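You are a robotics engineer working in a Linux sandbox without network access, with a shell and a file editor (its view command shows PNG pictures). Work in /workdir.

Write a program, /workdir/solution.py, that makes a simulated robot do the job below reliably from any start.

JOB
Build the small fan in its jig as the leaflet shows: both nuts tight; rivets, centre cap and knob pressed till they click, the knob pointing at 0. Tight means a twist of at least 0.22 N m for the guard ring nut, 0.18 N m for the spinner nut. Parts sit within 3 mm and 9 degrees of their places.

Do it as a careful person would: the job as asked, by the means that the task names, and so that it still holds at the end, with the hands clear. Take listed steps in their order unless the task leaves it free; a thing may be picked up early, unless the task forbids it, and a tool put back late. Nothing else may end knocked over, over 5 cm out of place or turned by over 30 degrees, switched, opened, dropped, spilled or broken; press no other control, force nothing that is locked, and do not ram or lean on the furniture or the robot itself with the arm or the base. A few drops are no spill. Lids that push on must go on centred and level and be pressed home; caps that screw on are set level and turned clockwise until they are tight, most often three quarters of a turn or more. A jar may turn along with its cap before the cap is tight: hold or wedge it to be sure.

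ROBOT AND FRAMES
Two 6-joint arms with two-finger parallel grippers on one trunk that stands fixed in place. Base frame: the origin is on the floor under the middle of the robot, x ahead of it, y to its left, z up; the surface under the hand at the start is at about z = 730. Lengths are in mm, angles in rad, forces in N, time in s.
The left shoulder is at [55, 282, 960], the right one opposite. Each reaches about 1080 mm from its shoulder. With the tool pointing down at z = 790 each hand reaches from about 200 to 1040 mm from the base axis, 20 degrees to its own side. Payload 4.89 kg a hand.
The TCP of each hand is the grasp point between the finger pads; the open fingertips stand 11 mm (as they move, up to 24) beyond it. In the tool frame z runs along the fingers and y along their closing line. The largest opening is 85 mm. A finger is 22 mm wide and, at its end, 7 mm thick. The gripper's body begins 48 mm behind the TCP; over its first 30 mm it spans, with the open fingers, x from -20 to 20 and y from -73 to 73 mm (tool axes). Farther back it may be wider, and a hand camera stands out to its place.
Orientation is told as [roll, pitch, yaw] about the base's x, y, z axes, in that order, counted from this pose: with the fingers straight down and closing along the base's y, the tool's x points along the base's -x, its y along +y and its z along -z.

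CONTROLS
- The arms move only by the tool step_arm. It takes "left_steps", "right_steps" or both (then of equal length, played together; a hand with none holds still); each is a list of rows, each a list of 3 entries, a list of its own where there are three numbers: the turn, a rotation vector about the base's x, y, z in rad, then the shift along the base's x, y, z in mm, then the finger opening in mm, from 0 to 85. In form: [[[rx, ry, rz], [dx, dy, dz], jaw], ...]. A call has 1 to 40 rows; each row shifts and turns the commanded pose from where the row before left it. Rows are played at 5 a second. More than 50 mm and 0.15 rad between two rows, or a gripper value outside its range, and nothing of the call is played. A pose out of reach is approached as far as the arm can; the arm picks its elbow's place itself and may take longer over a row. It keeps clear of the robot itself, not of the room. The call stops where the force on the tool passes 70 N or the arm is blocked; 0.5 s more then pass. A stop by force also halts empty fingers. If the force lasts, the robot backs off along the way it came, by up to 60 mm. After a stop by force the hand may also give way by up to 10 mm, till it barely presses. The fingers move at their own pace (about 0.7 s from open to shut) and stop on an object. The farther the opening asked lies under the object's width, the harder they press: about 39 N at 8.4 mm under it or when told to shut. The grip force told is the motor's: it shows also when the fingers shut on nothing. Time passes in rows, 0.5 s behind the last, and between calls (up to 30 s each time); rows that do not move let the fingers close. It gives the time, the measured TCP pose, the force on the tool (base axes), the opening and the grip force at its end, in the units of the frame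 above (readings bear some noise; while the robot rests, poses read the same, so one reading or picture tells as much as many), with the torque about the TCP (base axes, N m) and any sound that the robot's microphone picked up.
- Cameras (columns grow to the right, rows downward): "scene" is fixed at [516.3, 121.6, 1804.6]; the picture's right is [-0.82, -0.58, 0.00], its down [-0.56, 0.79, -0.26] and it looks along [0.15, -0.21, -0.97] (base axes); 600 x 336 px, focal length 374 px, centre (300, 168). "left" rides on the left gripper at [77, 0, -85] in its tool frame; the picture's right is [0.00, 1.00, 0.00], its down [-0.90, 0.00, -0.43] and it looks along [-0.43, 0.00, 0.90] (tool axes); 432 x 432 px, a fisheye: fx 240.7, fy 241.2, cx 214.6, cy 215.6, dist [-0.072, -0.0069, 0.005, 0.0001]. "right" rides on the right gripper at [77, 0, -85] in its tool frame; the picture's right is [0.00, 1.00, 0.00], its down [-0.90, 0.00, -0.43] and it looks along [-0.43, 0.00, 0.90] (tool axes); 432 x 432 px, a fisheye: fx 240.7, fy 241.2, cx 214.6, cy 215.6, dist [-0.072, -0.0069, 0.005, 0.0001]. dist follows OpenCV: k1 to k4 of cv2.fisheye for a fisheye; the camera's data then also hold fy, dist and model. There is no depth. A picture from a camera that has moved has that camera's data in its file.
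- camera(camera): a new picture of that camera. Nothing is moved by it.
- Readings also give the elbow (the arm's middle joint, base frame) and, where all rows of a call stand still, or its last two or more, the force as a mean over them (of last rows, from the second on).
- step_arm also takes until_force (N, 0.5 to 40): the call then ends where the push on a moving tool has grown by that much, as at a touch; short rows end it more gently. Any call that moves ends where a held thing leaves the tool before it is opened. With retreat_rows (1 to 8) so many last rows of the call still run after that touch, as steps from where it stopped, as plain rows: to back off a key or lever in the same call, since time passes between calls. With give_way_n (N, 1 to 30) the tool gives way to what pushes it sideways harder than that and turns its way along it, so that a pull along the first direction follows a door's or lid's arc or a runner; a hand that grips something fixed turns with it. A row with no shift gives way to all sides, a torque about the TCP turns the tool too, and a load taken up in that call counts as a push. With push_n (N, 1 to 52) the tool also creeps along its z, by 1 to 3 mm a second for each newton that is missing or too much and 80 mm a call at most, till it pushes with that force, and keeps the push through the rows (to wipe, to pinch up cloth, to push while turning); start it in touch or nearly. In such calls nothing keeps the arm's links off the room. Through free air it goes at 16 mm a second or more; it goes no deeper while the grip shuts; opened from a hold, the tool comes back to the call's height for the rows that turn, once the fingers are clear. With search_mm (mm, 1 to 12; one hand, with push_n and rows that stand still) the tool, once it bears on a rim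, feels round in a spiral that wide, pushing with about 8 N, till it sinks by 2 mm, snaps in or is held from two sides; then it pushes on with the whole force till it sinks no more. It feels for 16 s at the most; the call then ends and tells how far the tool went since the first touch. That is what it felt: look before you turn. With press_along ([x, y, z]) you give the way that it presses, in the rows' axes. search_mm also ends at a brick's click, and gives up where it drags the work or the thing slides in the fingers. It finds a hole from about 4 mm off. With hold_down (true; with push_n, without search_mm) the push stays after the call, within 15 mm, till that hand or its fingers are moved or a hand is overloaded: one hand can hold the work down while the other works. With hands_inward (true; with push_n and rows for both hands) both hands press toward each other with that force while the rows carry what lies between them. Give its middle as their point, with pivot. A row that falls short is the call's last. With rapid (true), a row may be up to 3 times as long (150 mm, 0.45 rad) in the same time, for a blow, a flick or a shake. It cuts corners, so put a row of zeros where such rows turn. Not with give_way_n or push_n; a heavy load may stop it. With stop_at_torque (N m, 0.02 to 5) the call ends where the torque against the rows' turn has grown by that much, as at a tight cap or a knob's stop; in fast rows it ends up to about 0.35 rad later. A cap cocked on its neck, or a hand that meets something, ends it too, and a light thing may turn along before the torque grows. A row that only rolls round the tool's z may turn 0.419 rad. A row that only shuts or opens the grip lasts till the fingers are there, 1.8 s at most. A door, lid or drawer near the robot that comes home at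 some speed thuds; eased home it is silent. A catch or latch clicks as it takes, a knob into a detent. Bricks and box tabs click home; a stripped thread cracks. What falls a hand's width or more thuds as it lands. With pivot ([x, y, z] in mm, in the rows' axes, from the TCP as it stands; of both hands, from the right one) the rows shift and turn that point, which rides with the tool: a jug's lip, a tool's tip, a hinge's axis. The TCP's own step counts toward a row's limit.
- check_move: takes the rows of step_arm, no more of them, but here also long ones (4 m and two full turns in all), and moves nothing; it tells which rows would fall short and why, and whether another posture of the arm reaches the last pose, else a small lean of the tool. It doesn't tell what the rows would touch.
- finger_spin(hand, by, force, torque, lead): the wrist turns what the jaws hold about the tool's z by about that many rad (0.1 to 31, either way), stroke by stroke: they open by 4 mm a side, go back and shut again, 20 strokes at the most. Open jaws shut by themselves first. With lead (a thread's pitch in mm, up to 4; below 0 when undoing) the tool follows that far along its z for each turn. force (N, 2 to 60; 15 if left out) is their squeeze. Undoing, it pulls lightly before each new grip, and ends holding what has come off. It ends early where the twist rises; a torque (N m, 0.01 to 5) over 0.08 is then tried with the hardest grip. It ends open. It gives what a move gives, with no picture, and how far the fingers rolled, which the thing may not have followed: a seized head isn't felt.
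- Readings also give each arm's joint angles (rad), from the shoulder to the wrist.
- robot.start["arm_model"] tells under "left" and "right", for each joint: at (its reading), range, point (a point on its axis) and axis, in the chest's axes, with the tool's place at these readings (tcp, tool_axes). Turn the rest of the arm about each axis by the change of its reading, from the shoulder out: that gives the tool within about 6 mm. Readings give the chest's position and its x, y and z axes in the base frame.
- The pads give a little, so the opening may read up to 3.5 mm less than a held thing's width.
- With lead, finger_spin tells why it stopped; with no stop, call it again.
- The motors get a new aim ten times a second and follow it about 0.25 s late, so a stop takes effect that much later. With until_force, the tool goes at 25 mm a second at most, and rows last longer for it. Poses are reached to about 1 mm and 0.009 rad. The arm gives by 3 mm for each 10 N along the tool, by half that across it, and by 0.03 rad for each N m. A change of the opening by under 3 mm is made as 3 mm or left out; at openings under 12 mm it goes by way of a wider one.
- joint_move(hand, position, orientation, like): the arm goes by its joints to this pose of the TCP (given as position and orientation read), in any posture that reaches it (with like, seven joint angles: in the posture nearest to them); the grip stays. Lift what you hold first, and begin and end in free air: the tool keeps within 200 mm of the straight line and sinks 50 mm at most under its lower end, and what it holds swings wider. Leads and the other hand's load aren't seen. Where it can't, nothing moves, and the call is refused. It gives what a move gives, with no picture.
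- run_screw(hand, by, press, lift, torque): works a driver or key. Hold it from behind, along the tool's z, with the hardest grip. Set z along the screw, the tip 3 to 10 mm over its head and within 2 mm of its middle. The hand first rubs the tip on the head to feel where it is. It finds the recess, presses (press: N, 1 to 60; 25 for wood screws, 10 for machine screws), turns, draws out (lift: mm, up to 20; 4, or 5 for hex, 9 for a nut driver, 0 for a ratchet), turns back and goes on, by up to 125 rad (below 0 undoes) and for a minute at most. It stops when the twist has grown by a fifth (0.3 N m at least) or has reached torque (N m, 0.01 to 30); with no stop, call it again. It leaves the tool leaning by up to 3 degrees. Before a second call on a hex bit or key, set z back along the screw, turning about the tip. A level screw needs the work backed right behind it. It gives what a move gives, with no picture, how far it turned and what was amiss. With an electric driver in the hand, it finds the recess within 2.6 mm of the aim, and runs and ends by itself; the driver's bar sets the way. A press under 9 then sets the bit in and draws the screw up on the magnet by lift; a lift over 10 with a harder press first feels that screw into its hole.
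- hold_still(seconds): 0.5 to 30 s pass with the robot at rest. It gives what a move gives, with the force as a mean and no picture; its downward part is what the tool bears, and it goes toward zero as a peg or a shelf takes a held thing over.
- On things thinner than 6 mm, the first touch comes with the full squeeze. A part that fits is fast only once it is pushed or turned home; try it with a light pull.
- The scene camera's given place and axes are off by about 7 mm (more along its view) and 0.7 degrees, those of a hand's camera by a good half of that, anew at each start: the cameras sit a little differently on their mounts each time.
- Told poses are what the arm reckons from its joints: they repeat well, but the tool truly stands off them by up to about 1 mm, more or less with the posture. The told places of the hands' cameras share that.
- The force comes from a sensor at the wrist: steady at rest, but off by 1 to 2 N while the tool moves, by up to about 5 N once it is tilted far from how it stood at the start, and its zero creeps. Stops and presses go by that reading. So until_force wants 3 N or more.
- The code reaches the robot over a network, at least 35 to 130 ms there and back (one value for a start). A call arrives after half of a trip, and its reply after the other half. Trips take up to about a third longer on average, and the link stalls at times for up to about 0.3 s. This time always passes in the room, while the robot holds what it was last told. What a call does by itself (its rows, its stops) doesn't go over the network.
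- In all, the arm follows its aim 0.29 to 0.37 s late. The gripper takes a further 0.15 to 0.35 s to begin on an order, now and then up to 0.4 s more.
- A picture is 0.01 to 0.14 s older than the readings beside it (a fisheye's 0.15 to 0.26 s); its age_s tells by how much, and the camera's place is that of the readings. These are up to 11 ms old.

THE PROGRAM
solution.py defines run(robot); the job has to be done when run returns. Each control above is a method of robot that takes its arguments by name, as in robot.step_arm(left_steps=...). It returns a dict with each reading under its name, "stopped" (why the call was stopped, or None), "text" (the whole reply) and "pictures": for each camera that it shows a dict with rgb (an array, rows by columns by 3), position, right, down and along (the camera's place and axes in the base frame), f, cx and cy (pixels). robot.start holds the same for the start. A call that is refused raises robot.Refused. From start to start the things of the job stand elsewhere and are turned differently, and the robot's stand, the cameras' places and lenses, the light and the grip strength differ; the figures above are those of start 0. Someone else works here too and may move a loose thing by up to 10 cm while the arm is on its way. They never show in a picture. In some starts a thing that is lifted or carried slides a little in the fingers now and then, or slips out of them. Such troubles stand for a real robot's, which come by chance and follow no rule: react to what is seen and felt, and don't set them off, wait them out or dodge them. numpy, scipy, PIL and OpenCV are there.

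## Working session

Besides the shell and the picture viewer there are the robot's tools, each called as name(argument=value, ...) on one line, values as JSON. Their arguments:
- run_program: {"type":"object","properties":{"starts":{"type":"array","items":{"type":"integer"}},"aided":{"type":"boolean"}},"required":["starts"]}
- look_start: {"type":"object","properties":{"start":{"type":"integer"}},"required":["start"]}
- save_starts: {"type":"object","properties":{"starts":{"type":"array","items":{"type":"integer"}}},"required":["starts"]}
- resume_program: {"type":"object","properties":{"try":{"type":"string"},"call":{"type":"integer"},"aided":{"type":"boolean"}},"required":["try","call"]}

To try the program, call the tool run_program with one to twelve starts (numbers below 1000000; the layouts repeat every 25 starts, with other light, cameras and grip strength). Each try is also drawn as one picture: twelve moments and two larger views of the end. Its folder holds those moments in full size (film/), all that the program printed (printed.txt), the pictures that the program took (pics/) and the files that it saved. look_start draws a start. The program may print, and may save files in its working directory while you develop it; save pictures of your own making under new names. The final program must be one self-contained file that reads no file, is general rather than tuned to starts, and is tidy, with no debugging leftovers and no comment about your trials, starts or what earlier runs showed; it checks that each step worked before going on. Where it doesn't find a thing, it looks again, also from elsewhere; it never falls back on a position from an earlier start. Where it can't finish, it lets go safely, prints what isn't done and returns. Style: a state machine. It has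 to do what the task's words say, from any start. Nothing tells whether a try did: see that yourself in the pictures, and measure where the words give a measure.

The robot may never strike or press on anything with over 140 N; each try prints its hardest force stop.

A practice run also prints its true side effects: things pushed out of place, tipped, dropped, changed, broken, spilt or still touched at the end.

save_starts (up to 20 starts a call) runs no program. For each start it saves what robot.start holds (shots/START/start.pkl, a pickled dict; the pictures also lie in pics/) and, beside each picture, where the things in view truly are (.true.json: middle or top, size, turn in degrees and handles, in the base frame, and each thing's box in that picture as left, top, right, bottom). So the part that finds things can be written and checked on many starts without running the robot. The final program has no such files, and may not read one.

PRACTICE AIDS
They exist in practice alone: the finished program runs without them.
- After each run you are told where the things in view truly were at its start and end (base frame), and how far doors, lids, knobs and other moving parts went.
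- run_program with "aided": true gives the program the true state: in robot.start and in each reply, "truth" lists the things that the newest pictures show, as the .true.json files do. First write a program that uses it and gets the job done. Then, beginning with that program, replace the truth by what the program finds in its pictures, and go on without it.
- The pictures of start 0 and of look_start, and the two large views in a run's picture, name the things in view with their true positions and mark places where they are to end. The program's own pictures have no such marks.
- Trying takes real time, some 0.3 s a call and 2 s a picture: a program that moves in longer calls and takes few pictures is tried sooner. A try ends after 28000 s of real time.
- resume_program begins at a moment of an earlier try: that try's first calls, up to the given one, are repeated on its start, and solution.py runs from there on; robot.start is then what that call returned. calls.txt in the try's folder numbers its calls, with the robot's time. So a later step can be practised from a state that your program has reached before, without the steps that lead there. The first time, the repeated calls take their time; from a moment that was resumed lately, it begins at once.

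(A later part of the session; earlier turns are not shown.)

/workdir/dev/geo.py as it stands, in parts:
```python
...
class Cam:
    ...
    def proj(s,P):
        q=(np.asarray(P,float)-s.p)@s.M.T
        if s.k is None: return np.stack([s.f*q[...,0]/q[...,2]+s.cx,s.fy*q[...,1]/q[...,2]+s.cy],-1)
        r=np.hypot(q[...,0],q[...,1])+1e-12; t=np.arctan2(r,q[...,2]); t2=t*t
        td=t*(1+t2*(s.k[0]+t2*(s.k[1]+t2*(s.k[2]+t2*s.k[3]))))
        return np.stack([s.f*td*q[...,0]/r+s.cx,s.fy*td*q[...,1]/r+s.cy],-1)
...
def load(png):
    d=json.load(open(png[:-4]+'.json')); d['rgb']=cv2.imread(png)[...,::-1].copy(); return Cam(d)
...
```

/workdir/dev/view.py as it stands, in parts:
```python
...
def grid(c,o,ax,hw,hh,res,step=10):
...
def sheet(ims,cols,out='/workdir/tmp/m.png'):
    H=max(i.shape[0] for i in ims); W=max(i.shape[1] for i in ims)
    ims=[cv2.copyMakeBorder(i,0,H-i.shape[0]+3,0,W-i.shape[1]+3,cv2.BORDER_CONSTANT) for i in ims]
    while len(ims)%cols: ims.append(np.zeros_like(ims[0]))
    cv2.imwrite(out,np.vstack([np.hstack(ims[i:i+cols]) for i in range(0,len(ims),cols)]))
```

View /workdir/tmp/m.png

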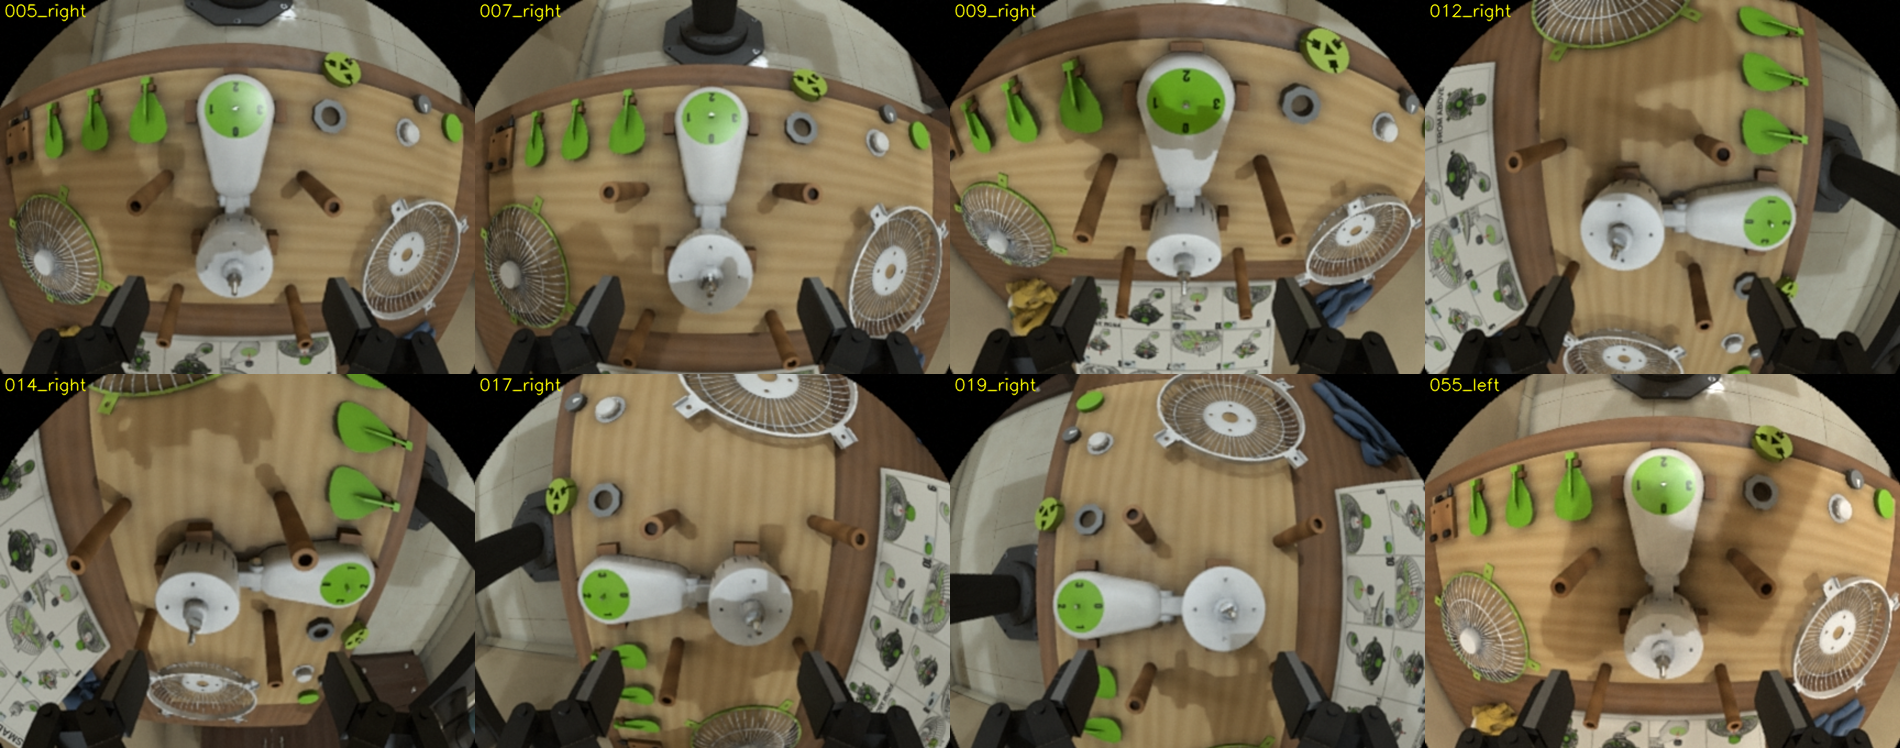

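```bash
cd /workdir; grep reach runs/007_start3/log.txt | sed 's/F \[.*stop//' | cut -c1-300; cat > dev/edge.py <<'E'
from scipy.optimize import least_squares
from scipy.ndimage import map_coordinates
def feats(rgb):
    f=cv2.GaussianBlur(rgb.astype(np.float32),(0,0),0.6)+6
    r,g,b=f[...,0],f[...,1],f[...,2]; s=r+g+b
    return dict(lum=np.log(s), green=3*(g-0.5*(r+b))/s, grey=3*(b-r)/s, )
def ring(c,r,n,a0=0,a1=2*np.pi):
    a=a0+(a1-a0)*(np.arange(n)+0.5)/n; N=np.stack([np.cos(a),np.sin(a),0*a],-1)
    return np.array(c,float)+r*N,N,np.stack([-N[:,1],N[:,0],0*a],-1)
def seek(cam,img,P,N,T,reach,least):
    "edges where img falls outward"
    uv=cam.proj(P); t=cam.proj(P+0.1*T)-uv; n=np.stack([t[:,1],-t[:,0]],-1); n/=np.linalg.norm(n,axis=1,keepdims=True)
    n*=np.sign(np.sum(n*(cam.proj(P+0.1*N)-uv),1))[:,None]
    s=np.arange(-reach-1,reach+1.01,0.25); q=uv[:,None]+s[None,:,None]*n[:,None]
    v=map_coordinates(img,[q[...,1],q[...,0]],order=1,mode='nearest')
    g=v[:,:-6]-v[:,6:]; s=s[3:-3]
    k=np.argmax(g*np.exp(-0.5*(s/(1.5*reach))**2),1); i=np.arange(len(k)); pk=g[i,k]
    w=np.clip(g-0.6*pk[:,None],0,None)*(np.abs(s[None]-s[k][:,None])<=1.5)
    d=(w*s).sum(1)/(w.sum(1)+1e-9)
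    ok=(pk>least)&(k>0)&(k<len(s)-1)&(np.hypot(uv[:,0]-215,uv[:,1]-215)<225)&(uv.min(1)>3)&(uv.max(1)<428)
    ok&=~((uv[:,1]>245+np.clip(85-np.abs(uv[:,0]-215),0,None)*3))
    return uv+d[:,None]*n,n,ok
E
cat > tmp/cal.py <<'E'
import sys,glob,pickle,copy; sys.path.insert(0,'dev')
from view import *
exec(open('dev/edge.py').read())
np.set_printoptions(suppress=True,linewidth=200,precision=2)
run=sys.argv[1]
S=[pickle.load(open(f,'rb')) for f in sorted(glob.glob(run+'/shot*.pkl'))]
C=[(h,Cam(r['pictures'][h])) for h,r,_ in S]; F=[feats(c.rgb) for h,c in C]
B=np.array([t for t in S[0][2]['truth'] if t['name']=='small fan body'][0]['centre'])
def model(x):
    mz,mr,dx,dy,dz,dr,pr,px,py,hr,pa=x
    out=[('grey',0.12,*ring([0,0,mz],mr,48)),('green',0.1,*ring([dx,dy,dz],dr,48))]
    for k in range(4):
        a=np.pi/4+k*np.pi/2+pa/100; P,N,T=ring([px+pr*np.cos(a),py+pr*np.sin(a),855],hr,12); out.append(('lum',0.25,P,-N,T))
    return out
def cam(i,x):
    h,c=C[i]; m=x[:6] if h=='left' else x[6:12]; m=m+x[27+6*i:33+6*i]
    c=copy.copy(c); c.p=c.p+c.M.T@m[:3]; c.M=Rot.from_rotvec(m[3:]/200).as_matrix().T@c.M; return c
def world(x,P):
    return P@Rot.from_rotvec([0,0,x[15]/100]).as_matrix().T+x[12:15]
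x=np.r_[np.zeros(12),B[0]+84,B[1],0,0, 815,41.5,-170,0,777,34,120,0,0,5,0,np.zeros(6*len(C))]; x0=x.copy()
sig=np.r_[np.ones(12)*5,np.ones(4)*20,np.ones(11)*10,np.tile([.2,.2,.2,.1,.1,.1],len(C))]
for reach in (7,5,3,2,2):
    E=[]
    for i in range(len(C)):
        c=cam(i,x); E.append([seek(c,F[i][f],world(x,P),N,T,reach,l) for f,l,P,N,T in model(x[16:27])])
    def res(x,raw=False):
        md=[world(x,m[2]) for m in model(x[16:27])]; r=[]
        for i in range(len(C)):
            c=cam(i,x); r.append(np.concatenate([(np.sum((c.proj(P)-uv)*n,1))[ok] for P,(uv,n,ok) in zip(md,E[i])]))
        if raw: return r
        r=np.concatenate(r); s=reach*0.2
        return np.r_[np.sign(r)*s*np.sqrt(np.log1p((r/s)**2))/0.4,(x-x0)/sig]
    x=least_squares(res,x,max_nfev=8).x
print('mounts',x[:6],x[6:12]); print('jig',x[12:16],B); print('dims mz,mr,dx,dy,dz,dr,pr,px,py,hr,pa',x[16:27])
for i,r in enumerate(res(x,True)): print(C[i][0],len(r),'%.2f'%np.median(np.abs(r)),x[27+6*i:33+6*i])
pickle.dump(x[:16],open(run+'/cal.pkl','wb'))
ims=[]
for i in (0,3,5,8):
    im=cv2.resize(C[i][1].rgb[...,::-1],None,fx=3,fy=3,interpolation=cv2.INTER_CUBIC); c=cam(i,x)
    for m,(uv,n,ok) in zip(model(x[16:27]),E[i]):
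        for p in c.proj(world(x,m[2])): cv2.circle(im,tuple(np.round(p*3+1).astype(int)),1,(0,0,255),-1)
        for p in uv[ok]: cv2.circle(im,tuple(np.round(p*3+1).astype(int)),1,(255,0,0),-1)
    ims.append(im[180:1000,250:1050])
sheet(ims,2)
E
time python3 tmp/cal.py runs/007_start3
```

```text
t6.9 right aim [810.9  -8.  955.1] at [779.6, -8.9, 962.4] [0.002, 0.248, 0.0]  None ['right hand out of reach, approached as far as the arm can: row 3 (row 3: joint 3 at its end (1 is at the shoulder); short by 14.0 mm and 0.087 rad)']
t63.1 left aim [810.9  -8.  955.1] at [776.9, -7.5, 963.0] [0.004, 0.229, 0.0]  None ['left hand out of reach, approached as far as the arm can: row 3 (row 3: joint 3 at its end (1 is at the shoulder); short by 17.0 mm and 0.105 rad)']
t70.8 left aim [777.9 -92.8 943.2] at [777.0, -67.6, 954.0] [-0.003, -0.173, 1.571]  None ['left hand out of reach, approached as far as the arm can: row 2 (row 2: joint 3 at its end (1 is at the shoulder); short by 10.0 mm and 0.052 rad)']
t80.1 left aim [ 768.   -8. 1000.] at [776.1, -24.2, 966.4] [0.007, 0.34, -1.571]  None ['left hand out of reach, approached as far as the arm can: row 1 (row 1: joint 3 at its end (1 is at the shoulder); short by 4.0 mm and 0.14 rad)']
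mounts [-0.97 -5.52  1.27 -0.24 -1.48 -0.73] [ 0.24  3.44 -7.07  0.59  0.52 -1.34]
jig [818.09  -8.01   1.58  -0.03] [734.  -8. 800.]
dims mz,mr,dx,dy,dz,dr,pr,px,py,hr,pa [ 812.08   44.76 -172.05   -0.03  773.55   32.72  124.53    0.24   -0.05    4.67   -0.03]
right 100 0.15 [ 0.16 -0.14 -0.02  0.04  0.04  0.06]
right 103 0.23 [ 0.19  0.34  0.03 -0.15  0.07 -0.02]
right 119 0.16 [ 0.1   0.01  0.22  0.06  0.04 -0.04]
right 121 0.09 [-0.25  0.16 -0.03 -0.05 -0.06 -0.02]
right 125 0.24 [-0.24  0.23  0.14 -0.08 -0.07  0.04]
right 118 0.18 [-0.13 -0.2  -0.19  0.05 -0.07  0.  ]
right 127 0.10 [ 0.18 -0.39 -0.16  0.13  0.05 -0.02]
left 98 0.17 [ 0.01 -0.29  0.    0.07  0.01  0.01]
left 97 0.19 [-0.39  0.27 -0.07 -0.11 -0.13  0.02]
left 116 0.14 [-0.17 -0.26  0.11  0.14 -0.06 -0.03]
left 117 0.13 [ 0.63 -0.08 -0.11  0.02  0.23 -0.  ]
left 114 0.16 [ 0.07 -0.24 -0.04  0.08  0.03 -0.06]
left 115 0.13 [-0.17  0.33  0.13 -0.11 -0.06  0.05]
left 127 0.12 [ 0.03  0.25 -0.02 -0.09 -0.01  0.01]
real	0m9.401s
user	0m13.240s
sys	0m0.192s
```

```bash
cd /workdir; cat > tmp/cal10.py <<'E'
import sys,glob,pickle,copy; sys.path.insert(0,'dev')
from view import *
exec(open('dev/edge.py').read())
np.set_printoptions(suppress=True,linewidth=200,precision=2)
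M=np.array([718,-108,0.])
md=[('grey',0.12,*ring([0,0,812],44.8,48)),('green',0.1,*ring([-172,0,773.5],32.7,48))]
for k in range(4):
    a=np.pi/4+k*np.pi/2; P,N,T=ring([124.5*np.cos(a),124.5*np.sin(a),855],4.67,12); md.append(('lum',0.25,P,-N,T))
def fix(c,m):
    c=copy.copy(c); c.p=c.p+c.M.T@m[:3]; c.M=Rot.from_rotvec(m[3:]/200).as_matrix().T@c.M; return c
out={}
for h,fs in (('right',['004_start10/pics/027','004_start10/pics/029','004_start10/pics/032','005_start10/pics/007','004_start10/pics/000']),('left',['004_start10/pics/000','004_start10/pics/065','005_start10/pics/046','004_start10/pics/067'])):
    C=[load(f'runs/{f}_{h}.png') for f in fs]; F=[feats(c.rgb) for c in C]; x=np.zeros(6)
    for reach in (8,6,4,3,2,2):
        E=[[seek(fix(c,x),f_[f],P+M,N,T,reach,l) for f,l,P,N,T in md] for c,f_ in zip(C,F)]
        res=lambda x:np.concatenate([np.sum((fix(c,x).proj(m[2]+M)-uv)*n,1)[ok] for c,e in zip(C,E) for m,(uv,n,ok) in zip(md,e)])
        x=least_squares(res,x,loss='cauchy',f_scale=reach*0.2).x
    print(h,x,np.median(np.abs(res(x)))); out[h]=x
pickle.dump(out,open('tmp/cal10.pkl','wb'))
E
python3 tmp/cal10.py; cat >> dev/view.py <<'E'
import copy,pickle
def fix(c,m):
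    c=copy.copy(c); c.p=c.p+c.M.T@m[:3]; c.M=Rot.from_rotvec(m[3:]/200).as_matrix().T@c.M; return c
def L10(run,n):
    import glob
    f=glob.glob(f'/workdir/runs/00{run}_start10/pics/{n:03d}_*.png')[0]
    return fix(load(f),pickle.load(open('/workdir/tmp/cal10.pkl','rb'))['left' if 'left' in f else 'right'])
E
cat > tmp/t.py <<'E'
import sys,glob; sys.path.insert(0,'dev')
from view import *
B=np.array([634,-108,0.])
sheet([grid(L10(4,52),B+[-86,175,757],'z',28,28,0.1,5),grid(L10(4,34),B+[-90,-106,762],'z',32,46,0.13,5),grid(L10(5,5),B+[84,0,835],'x',32,30,0.1,5),
grid(L10(4,50),B+[-86,100,753],'z',28,28,0.1,5),grid(L10(5,16),B+[-132,-184,750],'x',30,20,0.1,5),grid(L10(5,7),B+[84,0,840],'z',16,16,0.06,5)],3)
E
python3 tmp/t.py
```

```text
right [ 3.48 -3.72 -2.37 -1.4  -0.58 -0.38] 0.42629610294583953
left [-1.36  0.58 -4.59 -0.98 -0.21 -2.  ] 0.5521037197205422
```

View /workdir/tmp/m.png

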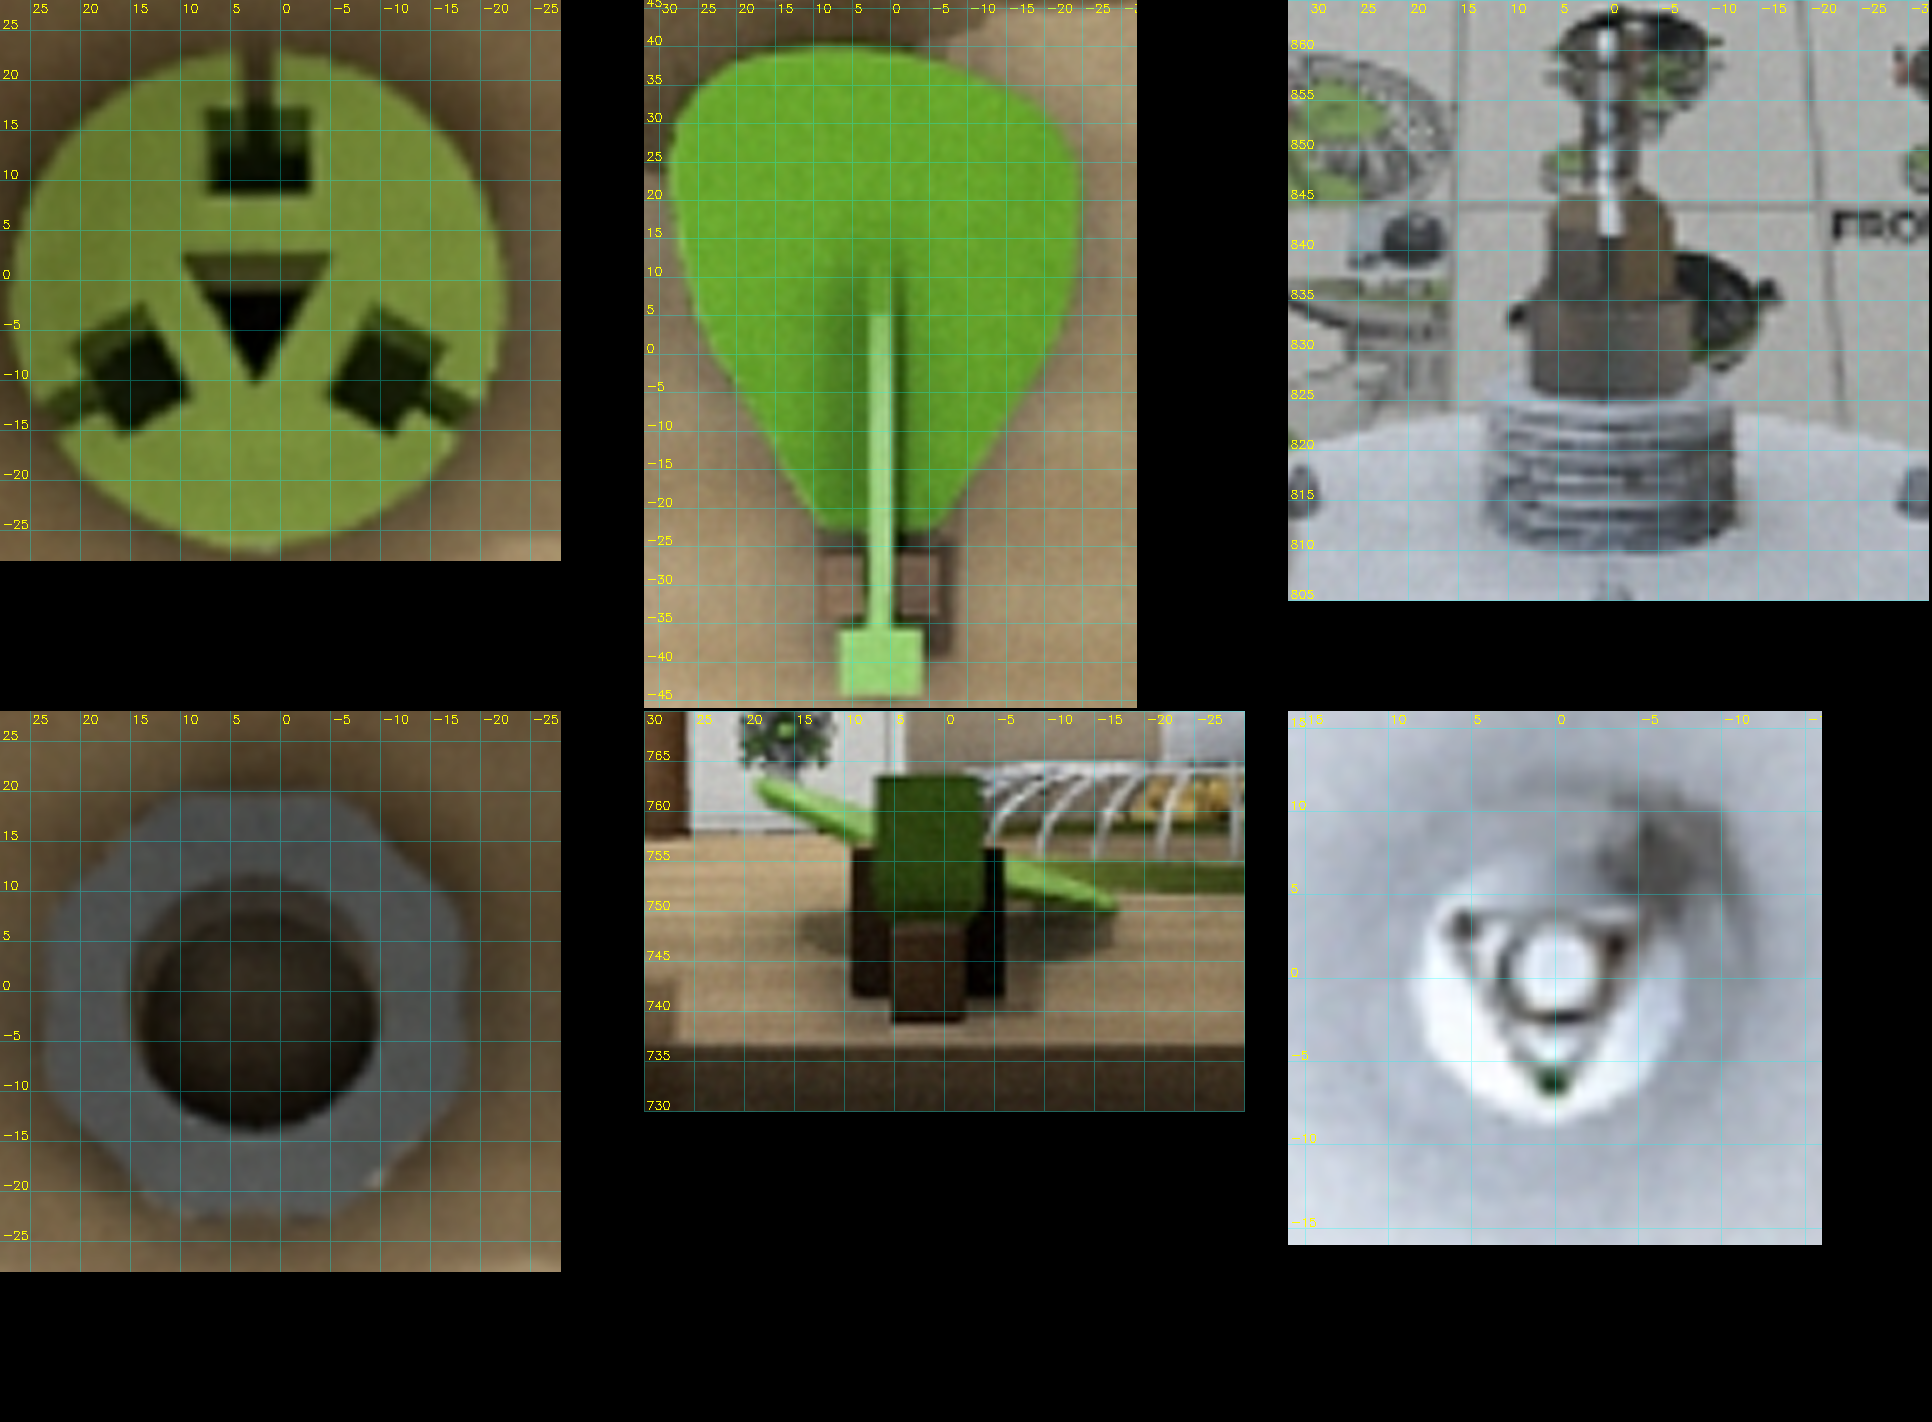

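```bash
cd /workdir; sed -e "s/^B=np.array/for (h,c),(_,_,L) in zip(C,S):\n    R=rpy(*L[h+'_orientation']); print(h,R.T@(c.p-L[h+'_position']),(c.M@R).ravel()[[0,2,4,6,7]]*1000); c.p=L[h+'_position']+R@[77,0,-85]; c.M=np.array([[0,1,0],[-.9026,0,-.4304],[-.4304,0,.9026]])@R.T\nB=np.array/" -e "s/cal.pkl/cal2.pkl/" tmp/cal.py > tmp/cal2.py; python3 tmp/cal2.py runs/007_start3
```

```text
right [ 77.41  -0.16 -84.95] [   0.29   -0.4     0.09 -429.49    0.48]
right [ 78.35   0.27 -84.97] [   0.71   -0.26    0.52 -430.71    0.54]
right [ 77.42  -0.11 -85.14] [   1.09   -0.13    0.93 -428.93    0.59]
right [ 77.     0.85 -85.24] [  -0.62    0.58   -0.31 -430.39   -0.79]
right [ 77.01   0.58 -84.97] [  -0.65   -1.08   -1.05 -430.14    0.69]
right [ 76.53  -0.84 -84.85] [   1.      0.09    0.94 -429.5     0.35]
right [ 76.99  -1.18 -84.99] [  -0.01   -0.18   -0.08 -430.24    0.16]
left [ 76.91   0.54 -85.24] [  -0.08   -0.28   -0.2  -430.52    0.22]
left [ 77.95   0.54 -85.54] [  -0.33    0.53   -0.07 -430.89   -0.62]
left [ 76.72   0.67 -85.18] [  -0.42    0.68   -0.08 -429.04   -0.79]
left [ 76.48  -0.01 -85.08] [  -0.53    0.61   -0.21 -431.19   -0.78]
left [ 76.27   0.16 -85.2 ] [  -0.65    0.74   -0.26 -430.87   -0.95]
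left [ 77.34  -0.13 -85.23] [  -0.25   -0.59   -0.48 -429.97    0.42]
left [ 77.43   0.16 -85.15] [  -0.07    1.59    0.61 -429.99   -1.46]
mounts [-0.67 -5.3  -1.82 -0.15 -1.71 -0.53] [  0.06   3.32 -10.2    0.67   0.53  -1.19]
jig [819.07  -8.38   1.89  -0.13] [734.  -8. 800.]
dims mz,mr,dx,dy,dz,dr,pr,px,py,hr,pa [ 811.56   45.28 -174.15   -0.02  772.48   33.12  126.03    0.26   -0.03    4.72   -0.03]
right 100 0.14 [ 0.05 -0.16 -0.    0.06  0.    0.06]
right 103 0.22 [ 0.34  0.06 -0.09 -0.06  0.13 -0.03]
right 118 0.18 [-0.02 -0.18  0.14  0.14  0.02 -0.09]
right 121 0.09 [-0.06  0.13 -0.13 -0.05 -0.02  0.02]
right 125 0.25 [ 0.01  0.1   0.07 -0.05  0.01  0.07]
right 118 0.20 [-0.22  0.13  0.07 -0.06 -0.1  -0.03]
right 127 0.10 [-0.11 -0.07 -0.08  0.02 -0.05 -0.01]
left 98 0.18 [ 0.19 -0.03  0.05 -0.01  0.07  0.02]
left 98 0.18 [-0.35  0.13 -0.3  -0.07 -0.12  0.02]
left 117 0.17 [-0.08 -0.28  0.21  0.16 -0.04 -0.03]
left 117 0.13 [ 0.18  0.02 -0.02 -0.03  0.1  -0.01]
left 114 0.16 [-0.24 -0.05  0.01  0.02 -0.08 -0.06]
left 115 0.17 [ 0.11  0.15  0.12 -0.04  0.05  0.08]
left 127 0.11 [ 0.18  0.06 -0.07 -0.03  0.03 -0.03]
```

```bash
cd /workdir; python3 - <<'E'
s=open('tmp/cal.py').read()
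a=s.index("S=[pickle"); b=s.index("def model")
s=s[:a]+"""C=[(h,load(f'runs/{f}_{h}.png')) for h,fs in (('right',['004_start10/pics/027','004_start10/pics/029','004_start10/pics/032','005_start10/pics/007','004_start10/pics/000','004_start10/pics/043','004_start10/pics/034']),('left',['004_start10/pics/000','004_start10/pics/065','005_start10/pics/046','004_start10/pics/067','004_start10/pics/050'])) for f in fs]
F=[feats(c.rgb) for h,c in C]; B=np.array([634,-108,0])
"""+s[b:]
s=s.replace("815,41.5,-170,0,777,34,120,0,0,5,0","813,43.5,-167,0,776,31.8,121,0,0,4.5,0").replace("(7,5,3,2,2)","(8,7,5,3,2,2)").replace("np.ones(4)*20","0.3,0.3,0.3,0.02")
open('tmp/cal3.py','w').write(s)
E
python3 tmp/cal3.py tmp
```

```text
mounts [-4.14  1.13 -4.56 -1.28  1.02 -1.89] [ 3.17 -2.69  1.88 -0.12 -0.    0.12]
jig [ 717.61 -107.71    0.44   -0.  ] [ 634 -108    0]
dims mz,mr,dx,dy,dz,dr,pr,px,py,hr,pa [ 812.93   43.3  -167.98    0.47  775.72   32.24  121.67    0.15    0.2     4.9    -0.21]
right 116 0.09 [ 0.1   0.19 -0.07 -0.03  0.03 -0.01]
right 73 0.27 [-0.05 -0.1  -0.16  0.03  0.   -0.03]
right 41 0.20 [-0.01 -0.18  0.23  0.04 -0.    0.  ]
right 116 0.08 [-0.08 -0.04 -0.06 -0.01 -0.02  0.02]
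right 68 0.26 [-0.   -0.   -0.07  0.01  0.03  0.02]
right 23 0.08 [-0.1  -0.    0.13 -0.02 -0.06 -0.02]
right 29 0.10 [ 0.15  0.13  0.01 -0.02  0.02  0.01]
left 105 0.41 [ 0.03 -0.04 -0.02  0.05 -0.01  0.03]
left 41 0.18 [-0.08  0.03 -0.06 -0.01 -0.03 -0.  ]
left 59 0.29 [ 0.11 -0.16  0.04 -0.01  0.04 -0.01]
left 0 nan [ 0.  0.  0. -0. -0.  0.]
left 33 0.07 [-0.07  0.17  0.03 -0.03 -0.   -0.02]
numpy/_core/fromnumeric.py:3860: RuntimeWarning: Mean of empty slice.
  return _methods._mean(a, axis=axis, dtype=dtype,
numpy/_core/_methods.py:144: RuntimeWarning: invalid value encountered in scalar divide
  ret = ret.dtype.type(ret / rcount)
```

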